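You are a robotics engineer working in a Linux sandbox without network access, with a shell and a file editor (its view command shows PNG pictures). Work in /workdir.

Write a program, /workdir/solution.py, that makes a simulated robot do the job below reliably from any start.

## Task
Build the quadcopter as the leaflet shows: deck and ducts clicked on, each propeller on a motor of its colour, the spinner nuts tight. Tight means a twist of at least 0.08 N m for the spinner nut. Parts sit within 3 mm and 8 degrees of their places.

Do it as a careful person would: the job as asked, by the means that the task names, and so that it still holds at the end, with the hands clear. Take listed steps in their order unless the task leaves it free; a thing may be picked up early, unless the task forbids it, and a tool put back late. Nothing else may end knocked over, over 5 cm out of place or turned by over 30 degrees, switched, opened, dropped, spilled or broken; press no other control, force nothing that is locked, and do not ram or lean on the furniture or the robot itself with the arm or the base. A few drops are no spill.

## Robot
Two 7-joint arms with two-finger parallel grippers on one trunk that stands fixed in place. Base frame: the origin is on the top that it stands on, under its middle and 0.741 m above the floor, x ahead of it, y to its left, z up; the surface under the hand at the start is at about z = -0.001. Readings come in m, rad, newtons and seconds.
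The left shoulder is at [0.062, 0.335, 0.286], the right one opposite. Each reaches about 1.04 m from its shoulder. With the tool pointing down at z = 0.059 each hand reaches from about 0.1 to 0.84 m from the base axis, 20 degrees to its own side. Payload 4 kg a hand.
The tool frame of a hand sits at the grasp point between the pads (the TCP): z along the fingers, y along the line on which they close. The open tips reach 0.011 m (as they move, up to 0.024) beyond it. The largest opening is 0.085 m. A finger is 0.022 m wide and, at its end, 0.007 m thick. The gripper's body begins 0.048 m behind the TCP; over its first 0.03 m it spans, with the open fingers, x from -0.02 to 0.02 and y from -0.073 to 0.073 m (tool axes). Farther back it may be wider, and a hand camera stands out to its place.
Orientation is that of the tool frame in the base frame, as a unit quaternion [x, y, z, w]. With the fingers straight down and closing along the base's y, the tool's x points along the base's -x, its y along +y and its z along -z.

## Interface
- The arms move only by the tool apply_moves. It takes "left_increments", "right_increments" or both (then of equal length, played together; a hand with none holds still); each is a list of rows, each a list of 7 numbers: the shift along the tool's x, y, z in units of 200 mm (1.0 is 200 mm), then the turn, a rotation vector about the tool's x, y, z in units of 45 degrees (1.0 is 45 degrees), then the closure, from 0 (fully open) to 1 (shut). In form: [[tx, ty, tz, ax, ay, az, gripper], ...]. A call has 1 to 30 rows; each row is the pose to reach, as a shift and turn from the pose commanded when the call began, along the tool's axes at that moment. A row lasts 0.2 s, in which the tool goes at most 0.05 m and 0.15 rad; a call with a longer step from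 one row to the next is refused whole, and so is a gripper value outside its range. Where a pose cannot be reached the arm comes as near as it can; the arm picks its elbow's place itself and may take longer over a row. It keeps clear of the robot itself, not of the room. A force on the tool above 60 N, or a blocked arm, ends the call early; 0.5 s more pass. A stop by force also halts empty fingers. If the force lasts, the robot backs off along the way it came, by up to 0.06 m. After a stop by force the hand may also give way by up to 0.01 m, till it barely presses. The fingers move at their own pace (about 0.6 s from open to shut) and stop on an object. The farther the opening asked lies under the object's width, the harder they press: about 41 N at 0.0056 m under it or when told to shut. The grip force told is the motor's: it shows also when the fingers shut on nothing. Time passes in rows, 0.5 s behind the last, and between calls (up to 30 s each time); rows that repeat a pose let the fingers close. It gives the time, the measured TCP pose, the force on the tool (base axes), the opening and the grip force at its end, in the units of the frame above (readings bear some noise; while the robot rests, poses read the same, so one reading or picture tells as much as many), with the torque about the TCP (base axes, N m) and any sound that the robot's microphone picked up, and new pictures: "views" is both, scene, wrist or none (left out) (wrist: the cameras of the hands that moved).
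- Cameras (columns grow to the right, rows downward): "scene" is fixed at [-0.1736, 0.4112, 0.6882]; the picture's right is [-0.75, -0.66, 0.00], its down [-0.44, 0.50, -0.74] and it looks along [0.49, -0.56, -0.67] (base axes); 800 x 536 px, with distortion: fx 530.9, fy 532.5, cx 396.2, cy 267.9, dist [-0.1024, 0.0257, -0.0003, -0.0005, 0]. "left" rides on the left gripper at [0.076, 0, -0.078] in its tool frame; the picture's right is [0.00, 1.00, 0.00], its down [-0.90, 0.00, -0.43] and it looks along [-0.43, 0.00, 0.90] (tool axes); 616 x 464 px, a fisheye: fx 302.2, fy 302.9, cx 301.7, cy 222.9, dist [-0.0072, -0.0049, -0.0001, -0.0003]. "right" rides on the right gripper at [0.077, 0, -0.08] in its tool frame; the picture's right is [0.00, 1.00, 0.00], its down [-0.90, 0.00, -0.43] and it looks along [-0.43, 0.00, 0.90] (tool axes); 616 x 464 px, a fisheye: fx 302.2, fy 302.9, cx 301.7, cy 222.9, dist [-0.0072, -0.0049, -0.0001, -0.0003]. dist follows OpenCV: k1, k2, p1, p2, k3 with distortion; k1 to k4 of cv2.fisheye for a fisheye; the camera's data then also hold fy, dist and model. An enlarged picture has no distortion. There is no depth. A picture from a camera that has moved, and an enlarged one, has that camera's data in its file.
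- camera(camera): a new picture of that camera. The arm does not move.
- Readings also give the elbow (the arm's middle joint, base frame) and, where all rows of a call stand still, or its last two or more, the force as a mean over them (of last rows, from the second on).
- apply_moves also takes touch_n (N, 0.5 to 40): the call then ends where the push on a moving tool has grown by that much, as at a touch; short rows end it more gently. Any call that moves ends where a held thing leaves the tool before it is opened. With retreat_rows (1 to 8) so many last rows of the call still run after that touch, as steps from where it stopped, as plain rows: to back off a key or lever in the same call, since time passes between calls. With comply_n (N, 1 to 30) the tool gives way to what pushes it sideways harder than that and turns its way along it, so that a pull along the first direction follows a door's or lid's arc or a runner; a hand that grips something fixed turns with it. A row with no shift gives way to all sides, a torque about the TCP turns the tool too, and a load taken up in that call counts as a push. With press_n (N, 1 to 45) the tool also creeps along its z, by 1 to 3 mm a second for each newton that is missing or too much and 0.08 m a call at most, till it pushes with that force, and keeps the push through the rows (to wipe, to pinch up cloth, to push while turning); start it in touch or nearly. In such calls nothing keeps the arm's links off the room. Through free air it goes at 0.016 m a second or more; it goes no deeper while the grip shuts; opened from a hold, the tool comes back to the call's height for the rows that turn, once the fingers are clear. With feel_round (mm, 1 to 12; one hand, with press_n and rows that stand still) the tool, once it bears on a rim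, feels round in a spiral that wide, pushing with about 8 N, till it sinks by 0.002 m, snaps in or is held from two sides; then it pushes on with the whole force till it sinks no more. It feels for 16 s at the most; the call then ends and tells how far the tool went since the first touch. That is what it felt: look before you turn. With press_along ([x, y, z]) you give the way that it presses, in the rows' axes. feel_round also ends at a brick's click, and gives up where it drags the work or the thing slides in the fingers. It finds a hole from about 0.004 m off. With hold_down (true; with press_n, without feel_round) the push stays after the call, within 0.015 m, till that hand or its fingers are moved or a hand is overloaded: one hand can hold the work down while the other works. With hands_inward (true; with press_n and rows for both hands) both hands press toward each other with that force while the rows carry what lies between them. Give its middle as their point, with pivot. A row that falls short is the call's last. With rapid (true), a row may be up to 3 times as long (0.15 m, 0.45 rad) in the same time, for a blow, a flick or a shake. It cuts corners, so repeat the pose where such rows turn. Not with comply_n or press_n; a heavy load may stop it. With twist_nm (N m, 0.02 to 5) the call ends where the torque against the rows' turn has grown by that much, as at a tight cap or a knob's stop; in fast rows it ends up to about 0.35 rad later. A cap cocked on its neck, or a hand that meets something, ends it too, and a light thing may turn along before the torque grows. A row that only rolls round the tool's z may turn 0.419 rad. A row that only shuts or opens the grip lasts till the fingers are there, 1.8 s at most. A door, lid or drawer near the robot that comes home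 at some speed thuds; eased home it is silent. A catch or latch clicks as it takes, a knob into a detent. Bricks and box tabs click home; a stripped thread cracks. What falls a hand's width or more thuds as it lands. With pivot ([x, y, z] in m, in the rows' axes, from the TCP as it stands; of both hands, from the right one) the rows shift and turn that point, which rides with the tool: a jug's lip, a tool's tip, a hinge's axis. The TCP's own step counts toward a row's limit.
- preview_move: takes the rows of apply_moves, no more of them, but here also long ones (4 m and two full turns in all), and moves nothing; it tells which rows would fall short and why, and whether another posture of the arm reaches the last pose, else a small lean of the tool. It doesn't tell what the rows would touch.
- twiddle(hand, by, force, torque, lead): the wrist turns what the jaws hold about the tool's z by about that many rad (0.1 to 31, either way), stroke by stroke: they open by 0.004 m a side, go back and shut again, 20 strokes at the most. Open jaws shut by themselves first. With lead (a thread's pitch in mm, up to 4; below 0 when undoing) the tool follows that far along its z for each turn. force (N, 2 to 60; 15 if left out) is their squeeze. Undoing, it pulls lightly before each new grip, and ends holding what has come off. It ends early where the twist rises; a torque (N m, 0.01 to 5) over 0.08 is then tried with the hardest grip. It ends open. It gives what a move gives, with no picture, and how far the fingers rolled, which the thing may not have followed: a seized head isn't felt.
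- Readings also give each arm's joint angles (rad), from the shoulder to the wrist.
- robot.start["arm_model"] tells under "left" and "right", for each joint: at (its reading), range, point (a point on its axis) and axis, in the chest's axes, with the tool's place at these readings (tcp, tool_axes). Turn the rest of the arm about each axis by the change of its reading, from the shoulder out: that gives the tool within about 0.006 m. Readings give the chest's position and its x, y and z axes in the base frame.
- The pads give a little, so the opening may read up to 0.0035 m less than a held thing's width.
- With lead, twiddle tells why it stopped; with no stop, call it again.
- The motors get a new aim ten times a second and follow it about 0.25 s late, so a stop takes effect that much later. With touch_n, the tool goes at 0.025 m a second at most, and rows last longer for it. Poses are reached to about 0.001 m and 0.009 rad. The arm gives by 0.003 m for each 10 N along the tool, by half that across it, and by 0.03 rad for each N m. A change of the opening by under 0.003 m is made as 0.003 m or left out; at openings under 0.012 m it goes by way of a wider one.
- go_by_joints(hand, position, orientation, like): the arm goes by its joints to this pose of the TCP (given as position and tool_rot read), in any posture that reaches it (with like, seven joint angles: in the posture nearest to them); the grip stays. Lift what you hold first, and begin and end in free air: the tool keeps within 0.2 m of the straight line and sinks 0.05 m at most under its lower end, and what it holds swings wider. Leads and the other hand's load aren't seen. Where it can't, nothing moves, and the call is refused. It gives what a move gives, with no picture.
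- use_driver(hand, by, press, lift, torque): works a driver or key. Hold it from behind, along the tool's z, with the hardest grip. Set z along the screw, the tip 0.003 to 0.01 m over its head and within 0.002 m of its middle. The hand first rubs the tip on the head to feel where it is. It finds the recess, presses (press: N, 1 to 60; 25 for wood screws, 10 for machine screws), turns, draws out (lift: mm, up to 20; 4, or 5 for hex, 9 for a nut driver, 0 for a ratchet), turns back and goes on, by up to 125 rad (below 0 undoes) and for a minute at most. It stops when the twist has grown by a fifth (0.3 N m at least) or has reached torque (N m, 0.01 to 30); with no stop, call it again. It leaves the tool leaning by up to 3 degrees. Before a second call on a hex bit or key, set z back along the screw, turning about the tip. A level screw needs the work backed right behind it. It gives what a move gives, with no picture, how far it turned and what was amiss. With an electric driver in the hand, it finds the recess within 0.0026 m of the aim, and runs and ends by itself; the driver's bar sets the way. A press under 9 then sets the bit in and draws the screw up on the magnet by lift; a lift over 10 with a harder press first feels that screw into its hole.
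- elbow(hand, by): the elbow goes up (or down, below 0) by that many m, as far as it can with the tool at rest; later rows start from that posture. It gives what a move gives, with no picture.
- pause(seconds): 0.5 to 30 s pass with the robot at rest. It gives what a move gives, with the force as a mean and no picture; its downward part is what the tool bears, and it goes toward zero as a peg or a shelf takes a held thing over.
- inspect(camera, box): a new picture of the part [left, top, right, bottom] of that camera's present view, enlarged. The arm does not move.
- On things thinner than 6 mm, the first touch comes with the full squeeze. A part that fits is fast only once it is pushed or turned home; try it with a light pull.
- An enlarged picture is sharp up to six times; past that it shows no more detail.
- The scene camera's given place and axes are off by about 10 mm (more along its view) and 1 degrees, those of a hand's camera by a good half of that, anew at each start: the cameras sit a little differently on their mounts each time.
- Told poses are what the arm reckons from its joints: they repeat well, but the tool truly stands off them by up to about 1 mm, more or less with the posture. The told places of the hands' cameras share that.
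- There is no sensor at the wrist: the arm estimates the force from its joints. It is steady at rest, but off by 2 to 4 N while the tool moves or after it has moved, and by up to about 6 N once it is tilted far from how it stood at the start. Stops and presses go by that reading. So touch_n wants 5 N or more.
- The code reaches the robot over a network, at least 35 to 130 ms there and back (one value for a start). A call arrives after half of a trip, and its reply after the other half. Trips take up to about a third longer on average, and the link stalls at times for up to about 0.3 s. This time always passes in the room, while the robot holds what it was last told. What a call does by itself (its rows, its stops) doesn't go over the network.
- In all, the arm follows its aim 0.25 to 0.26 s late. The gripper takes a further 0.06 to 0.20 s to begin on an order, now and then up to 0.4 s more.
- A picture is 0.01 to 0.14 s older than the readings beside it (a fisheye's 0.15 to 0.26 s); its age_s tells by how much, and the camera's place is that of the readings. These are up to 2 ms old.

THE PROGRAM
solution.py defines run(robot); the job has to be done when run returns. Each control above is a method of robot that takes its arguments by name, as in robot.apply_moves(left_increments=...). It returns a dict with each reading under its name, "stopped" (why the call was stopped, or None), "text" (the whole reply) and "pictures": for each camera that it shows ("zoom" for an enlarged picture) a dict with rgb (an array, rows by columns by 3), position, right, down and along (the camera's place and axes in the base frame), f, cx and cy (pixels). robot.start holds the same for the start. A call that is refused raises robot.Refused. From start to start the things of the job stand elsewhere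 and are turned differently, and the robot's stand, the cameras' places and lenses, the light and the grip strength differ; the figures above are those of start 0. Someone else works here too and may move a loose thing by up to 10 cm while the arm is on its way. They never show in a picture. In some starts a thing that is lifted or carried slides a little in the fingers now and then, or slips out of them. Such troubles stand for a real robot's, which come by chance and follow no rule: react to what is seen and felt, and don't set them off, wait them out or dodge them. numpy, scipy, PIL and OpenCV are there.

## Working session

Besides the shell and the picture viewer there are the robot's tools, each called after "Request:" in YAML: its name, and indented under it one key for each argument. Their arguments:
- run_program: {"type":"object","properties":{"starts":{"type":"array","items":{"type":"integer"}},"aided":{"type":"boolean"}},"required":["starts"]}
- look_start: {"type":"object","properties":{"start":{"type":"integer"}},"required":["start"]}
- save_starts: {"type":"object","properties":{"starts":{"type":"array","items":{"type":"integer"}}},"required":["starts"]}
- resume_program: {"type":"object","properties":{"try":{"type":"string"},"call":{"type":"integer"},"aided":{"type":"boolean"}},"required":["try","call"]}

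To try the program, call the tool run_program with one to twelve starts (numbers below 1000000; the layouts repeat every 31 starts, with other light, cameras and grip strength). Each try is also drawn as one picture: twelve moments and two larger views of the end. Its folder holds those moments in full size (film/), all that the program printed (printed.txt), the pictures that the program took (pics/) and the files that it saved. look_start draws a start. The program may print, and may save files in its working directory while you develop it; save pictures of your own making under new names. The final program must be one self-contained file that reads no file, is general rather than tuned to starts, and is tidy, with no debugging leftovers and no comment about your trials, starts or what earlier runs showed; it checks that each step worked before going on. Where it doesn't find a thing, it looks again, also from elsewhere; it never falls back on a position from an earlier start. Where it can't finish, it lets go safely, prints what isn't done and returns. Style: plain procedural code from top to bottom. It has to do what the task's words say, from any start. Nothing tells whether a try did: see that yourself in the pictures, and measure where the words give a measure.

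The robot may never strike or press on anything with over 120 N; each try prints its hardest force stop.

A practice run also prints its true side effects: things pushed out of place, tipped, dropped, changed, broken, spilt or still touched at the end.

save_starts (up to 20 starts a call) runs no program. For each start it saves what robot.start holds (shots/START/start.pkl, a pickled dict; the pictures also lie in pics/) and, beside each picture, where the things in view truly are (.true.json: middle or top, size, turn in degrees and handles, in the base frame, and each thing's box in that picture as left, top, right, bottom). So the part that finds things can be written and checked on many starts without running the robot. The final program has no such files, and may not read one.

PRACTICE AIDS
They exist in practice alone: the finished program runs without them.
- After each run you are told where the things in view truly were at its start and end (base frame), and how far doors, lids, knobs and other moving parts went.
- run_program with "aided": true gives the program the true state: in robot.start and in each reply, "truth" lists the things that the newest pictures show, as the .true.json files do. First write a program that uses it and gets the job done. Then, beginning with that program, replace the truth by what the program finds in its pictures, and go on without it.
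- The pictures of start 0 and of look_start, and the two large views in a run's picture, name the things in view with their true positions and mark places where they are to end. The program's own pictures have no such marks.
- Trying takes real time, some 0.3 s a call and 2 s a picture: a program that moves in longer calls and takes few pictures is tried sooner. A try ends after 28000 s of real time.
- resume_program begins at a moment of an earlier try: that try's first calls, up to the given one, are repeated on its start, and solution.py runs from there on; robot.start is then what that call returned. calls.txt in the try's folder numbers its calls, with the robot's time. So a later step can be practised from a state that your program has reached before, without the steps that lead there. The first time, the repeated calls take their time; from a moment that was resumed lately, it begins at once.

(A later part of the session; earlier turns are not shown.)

```bash
cd /workdir && ls -la . src runs shots | head -100
```

```text
.:
total 72
drwxr-xr-x  8 agent agent 4096 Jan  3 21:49 .
drwxr-xr-x 22 root  root  4096 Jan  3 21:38 ..
-rw-r--r--  1 agent agent 2766 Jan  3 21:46 ba.py
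-rw-r--r--  1 agent agent  939 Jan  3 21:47 dev0.py
-rw-r--r--  1 agent agent 2409 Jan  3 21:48 geo.py
-rw-r--r--  1 agent agent 1611 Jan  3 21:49 geo_frame.py
-rw-r--r--  1 agent agent 3288 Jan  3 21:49 geo_parts.py
-rw-r--r--  1 agent agent 3981 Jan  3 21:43 lib0.py
-rw-r--r--  1 agent agent  632 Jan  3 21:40 montage.py
drwxr-xr-x  2 agent agent 4096 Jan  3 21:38 pics
drwxr-xr-x  7 agent agent 4096 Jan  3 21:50 runs
drwxr-xr-x 23 agent agent 4096 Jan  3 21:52 shots
-rw-r--r--  1 agent agent 6715 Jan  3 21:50 solution.py
drwxr-xr-x  2 agent agent 4096 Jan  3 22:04 src
drwxr-xr-x  3 agent agent 4096 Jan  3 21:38 start0
drwxr-xr-x  2 agent agent 4096 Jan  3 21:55 tmp

runs:
total 28
drwxr-xr-x 7 agent agent 4096 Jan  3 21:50 .
drwxr-xr-x 8 agent agent 4096 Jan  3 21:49 ..
drwxr-xr-x 3 agent agent 4096 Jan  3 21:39 002_start1
drwxr-xr-x 4 agent agent 4096 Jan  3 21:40 003_start1
drwxr-xr-x 4 agent agent 4096 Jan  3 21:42 004_start2
drwxr-xr-x 4 agent agent 4096 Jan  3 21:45 005_start2
drwxr-xr-x 4 agent agent 4096 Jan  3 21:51 006_start2

shots:
total 92
drwxr-xr-x 23 agent agent 4096 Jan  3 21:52 .
drwxr-xr-x  8 agent agent 4096 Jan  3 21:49 ..
drwxr-xr-x  3 agent agent 4096 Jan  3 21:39 0
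drwxr-xr-x  3 agent agent 4096 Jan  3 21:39 1
drwxr-xr-x  3 agent agent 4096 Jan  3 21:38 10
drwxr-xr-x  3 agent agent 4096 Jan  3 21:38 11
drwxr-xr-x  3 agent agent 4096 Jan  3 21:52 12
drwxr-xr-x  3 agent agent 4096 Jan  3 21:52 13
drwxr-xr-x  3 agent agent 4096 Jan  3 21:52 14
drwxr-xr-x  3 agent agent 4096 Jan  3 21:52 15
drwxr-xr-x  3 agent agent 4096 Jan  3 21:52 16
drwxr-xr-x  3 agent agent 4096 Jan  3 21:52 17
drwxr-xr-x  3 agent agent 4096 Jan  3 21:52 18
drwxr-xr-x  3 agent agent 4096 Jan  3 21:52 19
drwxr-xr-x  3 agent agent 4096 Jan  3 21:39 2
drwxr-xr-x  3 agent agent 4096 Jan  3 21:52 20
drwxr-xr-x  3 agent agent 4096 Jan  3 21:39 3
drwxr-xr-x  3 agent agent 4096 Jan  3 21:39 4
drwxr-xr-x  3 agent agent 4096 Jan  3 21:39 5
drwxr-xr-x  3 agent agent 4096 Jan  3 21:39 6
drwxr-xr-x  3 agent agent 4096 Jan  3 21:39 7
drwxr-xr-x  3 agent agent 4096 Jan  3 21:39 8
drwxr-xr-x  3 agent agent 4096 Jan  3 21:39 9

src:
total 60
drwxr-xr-x 2 agent agent  4096 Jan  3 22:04 .
drwxr-xr-x 8 agent agent  4096 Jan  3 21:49 ..
-rw-r--r-- 1 agent agent  1860 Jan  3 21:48 a_head.py
-rw-r--r-- 1 agent agent  6612 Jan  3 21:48 b_shapes.py
-rw-r--r-- 1 agent agent  9495 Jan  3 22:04 c_parts.py
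-rw-r--r-- 1 agent agent  9322 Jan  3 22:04 d_vision.py
-rw-r--r-- 1 agent agent 16279 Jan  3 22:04 e_arms.py
```

```bash
cd /workdir && cat src/a_head.py src/b_shapes.py src/c_parts.py
```

```text
"""Builds the quadcopter of the leaflet with two arms.

Every part has a small solid model. A part is found by its colour, measured by fitting the model's
edges to enlarged pictures, measured again in the hand, set on the frame and checked there.
Lengths are in mm and angles in rad; a pose is a 4 x 4 matrix.
"""
import itertools

import cv2
import numpy as np
from scipy import ndimage
from scipy.optimize import least_squares
from scipy.spatial.transform import Rotation

PI = np.pi
DEG = PI / 180
X, Y, Z = np.eye(3)
HANDS = ("left", "right")


# ---------------------------------------------------------------- poses

def unit(v):
    return v / (np.linalg.norm(v, axis=-1, keepdims=True) + 1e-12)


def shift(x=0.0, y=0.0, z=0.0):
    pose = np.eye(4)
    pose[:3, 3] = x, y, z
    return pose


def turn(rotvec):
    pose = np.eye(4)
    pose[:3, :3] = cv2.Rodrigues(np.asarray(rotvec, float))[0]
    return pose


def inverse(pose):
    back = np.eye(4)
    back[:3, :3] = pose[:3, :3].T
    back[:3, 3] = -pose[:3, :3].T @ pose[:3, 3]
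    return back


def apply(pose, points):
    return np.asarray(points, float) @ pose[:3, :3].T + pose[:3, 3]


def rotvec_of(pose):
    return Rotation.from_matrix(pose[:3, :3]).as_rotvec()


def yaw_of(pose):
    return np.arctan2(pose[1, 0], pose[0, 0])


def wrap(angle, period=2 * PI):
    return (angle + period / 2) % period - period / 2


def angle_between(a, b):
    return np.arccos(np.clip(unit(a) @ unit(b), -1, 1))


def gap(a, b):
    """The distance and the angle between two poses."""
    return np.linalg.norm(a[:3, 3] - b[:3, 3]), np.linalg.norm(rotvec_of(inverse(a) @ b))


def nudged(pose, motion):
    """The pose shifted by motion[:3] and turned about its origin by motion[3:], in base axes."""
    moved = turn(motion[3:]) @ pose
    moved[:3, 3] = pose[:3, 3] + motion[:3]
    return moved


# ---------------------------------------------------------------- solid models

def new_model():
    return {"solids": [], "edges": [], "limbs": [], "patches": []}


def outline(sx, sy, corner, pitch):
    """Points round a rectangle with rounded corners, and their outward normals."""
    points, normals = [], []
    core = np.array([sx / 2 - corner, sy / 2 - corner, 0])
    arc = max(3, round(corner * PI / 2 / pitch)) if corner > 1.3 else 0
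    for k in range(4):
        normal = np.round([np.cos(k * PI / 2), np.sin(k * PI / 2), 0])
        along = np.cross(Z, normal)
        count = int(2 * abs(core @ along) / pitch + 0.3)
        for t in (np.arange(count) + 0.5) / max(count, 1) * 2 - 1:
            points.append(core * (normal + t * along) + corner * normal)
            normals.append(normal)
        for a in (k + (np.arange(arc) + 0.5) / max(arc, 1)) * PI / 2:
            normals.append(np.array([np.cos(a), np.sin(a), 0]))
            points.append(core * (normal + along) + corner * normals[-1])
    return np.array(points), np.array(normals)


def add_edge(model, at, point, side_a, side_b, fillet=0.0):
    """One sample of the edge between two faces with the normals side_a and side_b."""
    core = apply(at, point - fillet * (side_a + side_b))
    model["edges"].append(np.r_[core, at[:3, :3] @ side_a, at[:3, :3] @ side_b, fillet])


def add_loop(model, at, sx, sy, corner, z, up=1, out=1, fillet=0.0, pitch=2.5):
    for point, normal in zip(*outline(sx, sy, corner, pitch)):
        add_edge(model, at, point + z * Z, up * Z, out * normal, fillet)


def add_limb(model, at, centre, radius, slope=0.0):
    """A ring of a smooth surface: it adds to the outline wherever the view grazes it."""
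    for side in (-1, 1):
        model["limbs"].append(np.r_[apply(at, centre), at[:3, 2], radius, slope, side])


def add_solid(model, at, sx, sy, corner, z0, z1, wall=1e3):
    model["solids"].append((inverse(at), sx / 2 - corner, sy / 2 - corner, corner, z0, z1, wall))


def add_patch(model, at, point, normal, colour):
    model["patches"].append(np.r_[apply(at, point), at[:3, :3] @ normal, COLOURS.index(colour)])


def add_prism(model, at, sx, sy, corner, z0, z1, colour=None, wall=1e3, fillet=0.0, pitch=2.5):
    """An upright prism with rounded corners; with a wall it is hollow."""
    add_solid(model, at, sx, sy, corner, z0 + 0.6 * fillet, z1 - 0.6 * fillet, wall)
    for z, up in ((z0, -1), (z1, 1)):
        add_loop(model, at, sx, sy, corner, z, up, 1, fillet, pitch)
        if wall < sx:
            add_loop(model, at, sx - 2 * wall, sy - 2 * wall, max(corner - wall, 0), z, up, -1, 0, pitch)
    count = int((z1 - z0 - 2 * fillet) / min(pitch, 2.5) + 0.3)
    levels = z0 + fillet + (np.arange(count) + 0.5) / max(count, 1) * (z1 - z0 - 2 * fillet)
    for i, j in itertools.product((-1, 1), repeat=2) if sx > 2 * corner else [(0, 0)]:
        for z in levels:
            add_limb(model, at, [i * (sx / 2 - corner), j * (sy / 2 - corner), z], corner)
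    if colour:
        for point, normal in zip(*outline(sx, sy, corner, 2 * pitch)):
            add_patch(model, at, point + (z0 + z1) / 2 * Z, normal, colour)
            add_patch(model, at, point + z1 * Z - min(wall / 2, 1.5, sx / 8) * normal, Z, colour)
            if wall < sx:
                add_patch(model, at, point + (z0 + z1) / 2 * Z - wall * normal, -normal, colour)


def add_round(model, at, diameter, z0, z1, colour=None, **more):
    add_prism(model, at, diameter, diameter, diameter / 2, z0, z1, colour, **more)


def finished(model):
    for key, width in (("edges", 10), ("limbs", 9), ("patches", 7)):
        model[key] = np.array(model[key]).reshape(-1, width)
    return model


def hidden(points, eye, bodies):
    """Which points are covered, seen from the eye, by the bodies (pairs of model and pose)."""
    covered = np.zeros(len(points), bool)
    steps = np.linspace(0, 1, 9)
    for model, pose in bodies:
        local = apply(inverse(pose), np.vstack([points, eye]))
        for at, hx, hy, corner, z0, z1, wall in model["solids"]:
            p = apply(at, local)
            p, ray = p[:-1], p[-1] - p[:-1]
            ends = (np.array([[z0], [z1]]) - p[:, 2]) / (ray[:, 2] + 1e-9)
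            t0, t1 = np.clip(ends.min(0), 0, 1), np.clip(ends.max(0), 0, 1)
            t = t0[:, None] + (t1 - t0)[:, None] * steps
            dx = np.abs(p[:, :1] + t * ray[:, :1]) - hx
            dy = np.abs(p[:, 1:2] + t * ray[:, 1:2]) - hy
            depth = corner - np.hypot(np.maximum(dx, 0), np.maximum(dy, 0)) - np.minimum(np.maximum(dx, dy), 0)
            covered |= (t1 > t0) & (depth.max(1) > 0) & (depth.min(1) < wall)
    return covered


def all_contours(model, eye):
    """Every contour sample in the model's axes: place, normal across the view, way out, and if it faces the eye."""
    edges, limbs = model["edges"], model["limbs"]
    core, a, b, fillet = edges[:, :3], edges[:, 3:6], edges[:, 6:9], edges[:, 9:]
    ray = unit(eye - core)
    facing_a, facing_b = (a * ray).sum(1), (b * ray).sum(1)
    normal = unit(np.cross(np.cross(a, b), ray))
    normal *= np.where((normal * (a + b)).sum(1) < 0, -1, 1)[:, None]
    crease = (facing_a > 0) & (facing_b > 0)
    out = np.where(crease[:, None], unit(a + b), normal)
    facing = (np.maximum(facing_a, facing_b) > 0) & ~(crease & (np.minimum(facing_a, facing_b) < 0.1))
    centre, axis, radius, slope, side = limbs[:, :3], limbs[:, 3:6], limbs[:, 6:7], limbs[:, 7:8], limbs[:, 8:]
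    height = ((eye - centre) * axis).sum(1, keepdims=True)
    across = eye - centre - height * axis
    cos = (radius - slope * height) / (np.linalg.norm(across, axis=1, keepdims=True) + 1e-9)
    sin = side * np.sqrt(np.clip(1 - cos ** 2, 0, 1))
    radial = cos * unit(across) + sin * np.cross(axis, unit(across))
    limb_normal = unit(radial + slope * axis)
    return (np.vstack([core + fillet * out, centre + radius * radial]), np.vstack([normal, limb_normal]),
            np.vstack([out, limb_normal]), np.r_[facing, np.abs(cos[:, 0]) < 0.9])


def contours(model, pose, view, others=()):
    """The contour samples that a view can see, and their normals, in the base frame."""
    eye = view["pose"][:3, 3]
    points, normals, out, facing = all_contours(model, apply(inverse(pose), eye))
    probes = apply(pose, (points + 0.25 * out)[facing])
    points, normals = apply(pose, points[facing]), normals[facing] @ pose[:3, :3].T
    seen = in_picture(view, project(view, points), 6)
    seen &= ~hidden(probes + 0.5 * unit(eye - probes), eye, [(model, pose), *others, *view["bodies"]])
    return points[seen], normals[seen]


# ---------------------------------------------------------------- the kit

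HUES = {"red": (-15, 30, 0.55), "orange": (38, 70, 0.9), "yellow": (72, 98, 0.85), "green": (108, 140, 0.6),
        "board": (128, 168, 0.28), "teal": (166, 205, 0.3), "blue": (208, 265, 0.3)}
COLOURS = [*HUES, "grey", "wood"]
WOOD = np.array([0.19, -0.38])
HERE = np.eye(4)
MOTORS = [(68, 50, "orange"), (-68, 50, "green"), (-68, -50, "orange"), (68, -50, "green")]


def frame_model():
    model = new_model()
    add_prism(model, shift(0, -4), 44, 124, 3, 9, 12, "grey", fillet=1.0, pitch=5)
    for x, y, colour in MOTORS:
        at, i, j = shift(x, y), np.sign(x), np.sign(y)
        add_round(model, at, 34, 9, 12, fillet=1.0, pitch=5)
        add_prism(model, at @ turn(Z * np.arctan2(32 * j, 50 * i)) @ shift(-35), 50, 14.8, 0, 9, 12, fillet=1.0, pitch=5)
        add_round(model, at, 21.9, 12, 24.8, colour)
        add_solid(model, at, 18.4, 18.4, 9.2, 24.8, 27.1)
        add_loop(model, at, 18.5, 18.5, 9.25, 27.1)
        for point in outline(12, 12, 6, 3)[0]:
            add_patch(model, at, point + 27.1 * Z, Z, colour)
        add_solid(model, at, 4.6, 4.6, 2.3, 27.1, 42.3)
        add_loop(model, at, 4.8, 4.8, 2.4, 43.0, fillet=1.4)
        for z in (37, 38, 39, 40, 41):
            add_limb(model, at, z * Z, 2.45)
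        add_round(model, shift(15 * i, 4 + 34 * j), 6.3, 12, 37.9, "blue")
        add_round(model, shift(15 * i, 4 + 34 * j), 3.8, 37.9, 42.7)
        add_round(model, shift(15.25 * i, 4 + 15.25 * j), 6.2, 12, 15.6, "red")
        add_round(model, shift(15.25 * i, 4 + 15.25 * j), 2.8, 15.6, 22.7)
    add_tray(model, shift(0, -52), 20, 17, 12, 19.7)
    return finished(model)


def add_tray(model, at, sx, sy, floor, top):
    """Four walls with a lead-in round a pocket of sx by sy."""
    add_solid(model, at, sx + 6.2, sy + 6.2, 0, floor, top - 1.25, 3.1)
    add_solid(model, at, sx + 6.2, sy + 6.2, 0, floor, top, 1.5)
    add_loop(model, at, sx + 6.2, sy + 6.2, 0, top)
    add_loop(model, at, sx + 6.2, sy + 6.2, 0, floor + 0.3, -1)
    add_loop(model, at, sx, sy, 0, top - 1.25, 1, -1)
    add_loop(model, at, sx, sy, 0, floor + 0.3, -1, -1)


def camera_model():
    model = new_model()
    add_prism(model, HERE, 18.9, 16, 1, 0, 28, "yellow", fillet=1.0, pitch=1.5)
    add_round(model, shift(0, 0, 19) @ turn(X * PI / 2), 13.3, 8, 19, "grey", pitch=2)
    return finished(model)


def board_model():
    model = new_model()
    add_prism(model, HERE, 38, 38, 3.2, 0, 1.9, "board", pitch=2)
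    add_solid(model, HERE, 21.5, 22, 0, 1.9, 6.7)
    add_loop(model, HERE, 21.8, 22, 0, 2.2, -1)
    for i, j in itertools.product((-1, 1), repeat=2):
        add_loop(model, shift(15.25 * i, 15.25 * j), 3.8, 3.8, 1.9, 1.9, 1, -1)
        for z in (4, 6, 8, 10, 12):
            add_limb(model, HERE, [10.3 * i, 10.6 * j, z], 0.45)
    for x in (-10, -6, -2, 2, 6, 10):
        add_solid(model, shift(x), 1.4, 22, 0, 6.7, 14.1)
        add_loop(model, shift(x), 1.4, 22, 0, 14.1, pitch=4.5)
        add_patch(model, shift(x), 14.1 * Z, Z, "grey")
    return finished(model)


def deck_model():
    model = new_model()
    add_prism(model, HERE, 42.1, 80.1, 3.3, 0, 2.5, "grey")
    add_tray(model, HERE, 31, 53, 2.5, 13.75)
    for i, j in itertools.product((-1, 1), repeat=2):
        add_loop(model, shift(15 * i, 34 * j), 4.6, 4.6, 2.3, 2.5, 1, -1)
    for point in outline(34, 56, 0, 6)[0]:
        add_patch(model, HERE, point + 13.75 * Z, Z, "grey")
    return finished(model)


def battery_model():
    model = new_model()
    add_prism(model, HERE, 30.1, 52, 1.75, 0, 28, fillet=1.75)
    for j in (-1, 1):
        for x in range(-12, 13, 3):
            add_edge(model, HERE, np.array([x, 11.7 * j, 28.1]), Z, j * Y)
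        for a, y in itertools.product((-9, 0, 9), (15, 22)):
            add_patch(model, HERE, [a, j * y, 28], Z, "red")
            add_patch(model, HERE, [a, j * 26, y - 4], j * Y, "red")
            for i in (-1, 1):
                add_patch(model, HERE, [15 * i, j * y, 14 + a], i * X, "red")
        for a in (-9, 0, 9):
            add_patch(model, HERE, [a, 9 * j, 28], Z, "grey")
            add_patch(model, HERE, [15 * j, a, 20], j * X, "grey")
    return finished(model)


def duct_model():
    model = new_model()
    add_solid(model, HERE, 84, 84, 42, 0, 12, 1.9)
    add_solid(model, HERE, 85, 85, 42.5, 12, 22, 1.2)
    add_solid(model, HERE, 87, 87, 43.5, 22, 26.5, 1.2)
    add_loop(model, HERE, 88, 88, 44, 26.9, pitch=3.5)
    add_loop(model, HERE, 80, 80, 40, 0, -1, -1, pitch=3.5)
    add_loop(model, HERE, 84, 84, 42, 0, -1, pitch=3.5)
    add_round(model, HERE, 30, 0, 6.6, "teal", wall=3.65, pitch=2)
    for point, normal in zip(*outline(86, 86, 43, 10)):
        add_patch(model, HERE, point + 26.9 * Z, Z, "teal")
        add_patch(model, HERE, point + 14 * Z - 2 * normal, -normal, "teal")
    for k in range(4):
        add_prism(model, turn(Z * k * PI / 2) @ shift(27.5), 26, 6, 0, 0.2, 3.4, "teal", pitch=3)
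    return finished(model)


def propeller_model(colour, twist):
    model = new_model()
    add_round(model, HERE, 13.95, 0, 8.3, colour, pitch=1.2)
    add_loop(model, HERE, 5.1, 5.1, 2.55, 8.3, 1, -1, pitch=1)
    for k in range(2):
        at = turn(Z * k * PI) @ shift(21.3, 0, 4.1) @ turn(X * twist)
        add_solid(model, at, 33, 10, 5, -0.5, 0)
        for a in np.arange(-130, 131, 10) * DEG:
            add_edge(model, at, np.array([17 * np.cos(a), 6.75 * np.sin(a), 0]), Z,
                     unit(np.array([6.75 * np.cos(a), 17 * np.sin(a), 0])))
        for x, y in itertools.product((-9, -3, 3, 9, 13), (-2.5, 2.5)):
            add_patch(model, at, [x, y, 0.3], Z, colour)
    return finished(model)


def nut_model():
    model = new_model()
    add_round(model, HERE, 16.35, 0, 12, pitch=1.2)
    add_loop(model, HERE, 5.2, 5.2, 2.6, 0, -1, -1)
    for a in np.arange(6, 84, 7) * DEG:
        add_limb(model, HERE, (12 + 9.45 * np.sin(a)) * Z, 7.55 * np.cos(a), 0.8 * np.tan(a))
    for diameter, top in ((14, 14.5), (11.5, 17.5), (7, 20)):
        add_solid(model, HERE, diameter, diameter, diameter / 2, 12, top)
    for normal in outline(8, 8, 4, 2)[1]:
        for radius, z, slope in ((8.2, 3, 0), (8.2, 9, 0), (7.2, 15, 0.3), (5.2, 19, 0.9)):
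            add_patch(model, HERE, radius * normal + z * Z, unit(normal + slope * Z), "grey")
    return finished(model)


def grip(axis, width, centre, span, floor, ledge=False):
    """Two opposite faces to hold: their middle, half extent (across, up), and the lowest place for the finger tips.

    The floor always counts where the part has a ledge there, and otherwise only when it is set into its seat.
    """
    return {"axis": axis, "width": width, "centre": np.array(centre, float), "span": span, "floor": floor, "ledge": ledge}


def kind(title, model, count, symmetry, radius, height, colour, area, grips, rests=(), lead=0.0, slant=0):
    """Radius and height bound the part; area is that of its colour from above; lead is how far it sinks into its
    seat; slant is how far the hand may lean (degrees) while seating it; rests are the ways it can lie."""
    return {"title": title, "model": model, "count": count, "symmetry": symmetry, "radius": radius, "height": height,
            "colour": colour, "area": area, "grips": grips, "rests": [HERE, *rests], "lead": lead, "slant": slant}


def lying(rotvec, height, middle):
    return shift(0, 0, height) @ turn(rotvec) @ shift(0, 0, -middle)


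KINDS = {
    "frame": kind("frame", frame_model(), 1, 1, 102, 44, None, None, [grip(X, 44, (0, 0, 10), (8, 2), 4)]),
    "camera": kind("camera", camera_model(), 1, 1, 20, 28, "yellow", (200, 1500),
                   [grip(X, 19, (0, 0, 14), (7, 13), 11), grip(Y, 27.5, (0, -5.7, 19), (4, 4), 11)],
                   [lying(Y * PI / 2, 9.5, 14), lying(-Y * PI / 2, 9.5, 14), lying(-X * PI / 2, 8, 14), lying(Y * PI, 14, 14)],
                   lead=8, slant=30),
    "board": kind("flight board", board_model(), 1, 2, 26, 14, "board", (500, 2000),
                  [grip(X, 21.6, (0, 0, 9), (10, 4), 5, True), grip(Y, 22, (0, 0, 9), (10, 4), 5, True)], lead=7.5, slant=20),
    "deck": kind("deck", deck_model(), 1, 2, 45, 14, "grey", (2000, 5500),
                 [grip(X, 37.2, (0, 0, 9), (10, 4), 3.8, True), grip(Y, 59.2, (0, 0, 9), (10, 4), 3.8, True)], lead=6),
    "battery": kind("battery", battery_model(), 1, 2, 30, 28, "red", (900, 4200),
                    [grip(X, 30, (0, 0, 14), (12, 12), 14.5), grip(Y, 52, (0, 0, 14), (12, 12), 14.5)],
                    [lying(Y * PI / 2, 15, 14), lying(X * PI / 2, 26, 14)], lead=11.5, slant=20),
    "duct": kind("duct", duct_model(), 4, 4, 44, 27, "teal", None,
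                 [grip(axis, 30, (0, 0, 5.6), (3, 1), 3.8, True) for axis in (X, Y)], lead=15),
    "orange": kind("orange propeller", propeller_model("orange", 16.7 * DEG), 2, 2, 38, 8.3, "orange", (480, 1300),
                   [grip(Y, 14, (0, 0, 4.5), (2, 3), 1.3)], [shift(0, 0, 16.1)], lead=16.5, slant=40),
    "green": kind("green propeller", propeller_model("green", -16.7 * DEG), 2, 2, 38, 8.3, "green", (480, 1300),
                  [grip(Y, 14, (0, 0, 4.5), (2, 3), 1.3)], [shift(0, 0, 16.1)], lead=16.5, slant=40),
    "nut": kind("spinner nut", nut_model(), 4, 12, 12, 21.4, "grey", (70, 650),
                [grip(axis, 16.3, (0, 0, 6), (1.5, 5.5), 3) for axis in outline(8, 8, 4, 2)[1][:6] @ turn(Z * PI / 12)[:3, :3]],
                [lying(Y * PI / 2, 8.15, 10.7)], lead=8),
}
```

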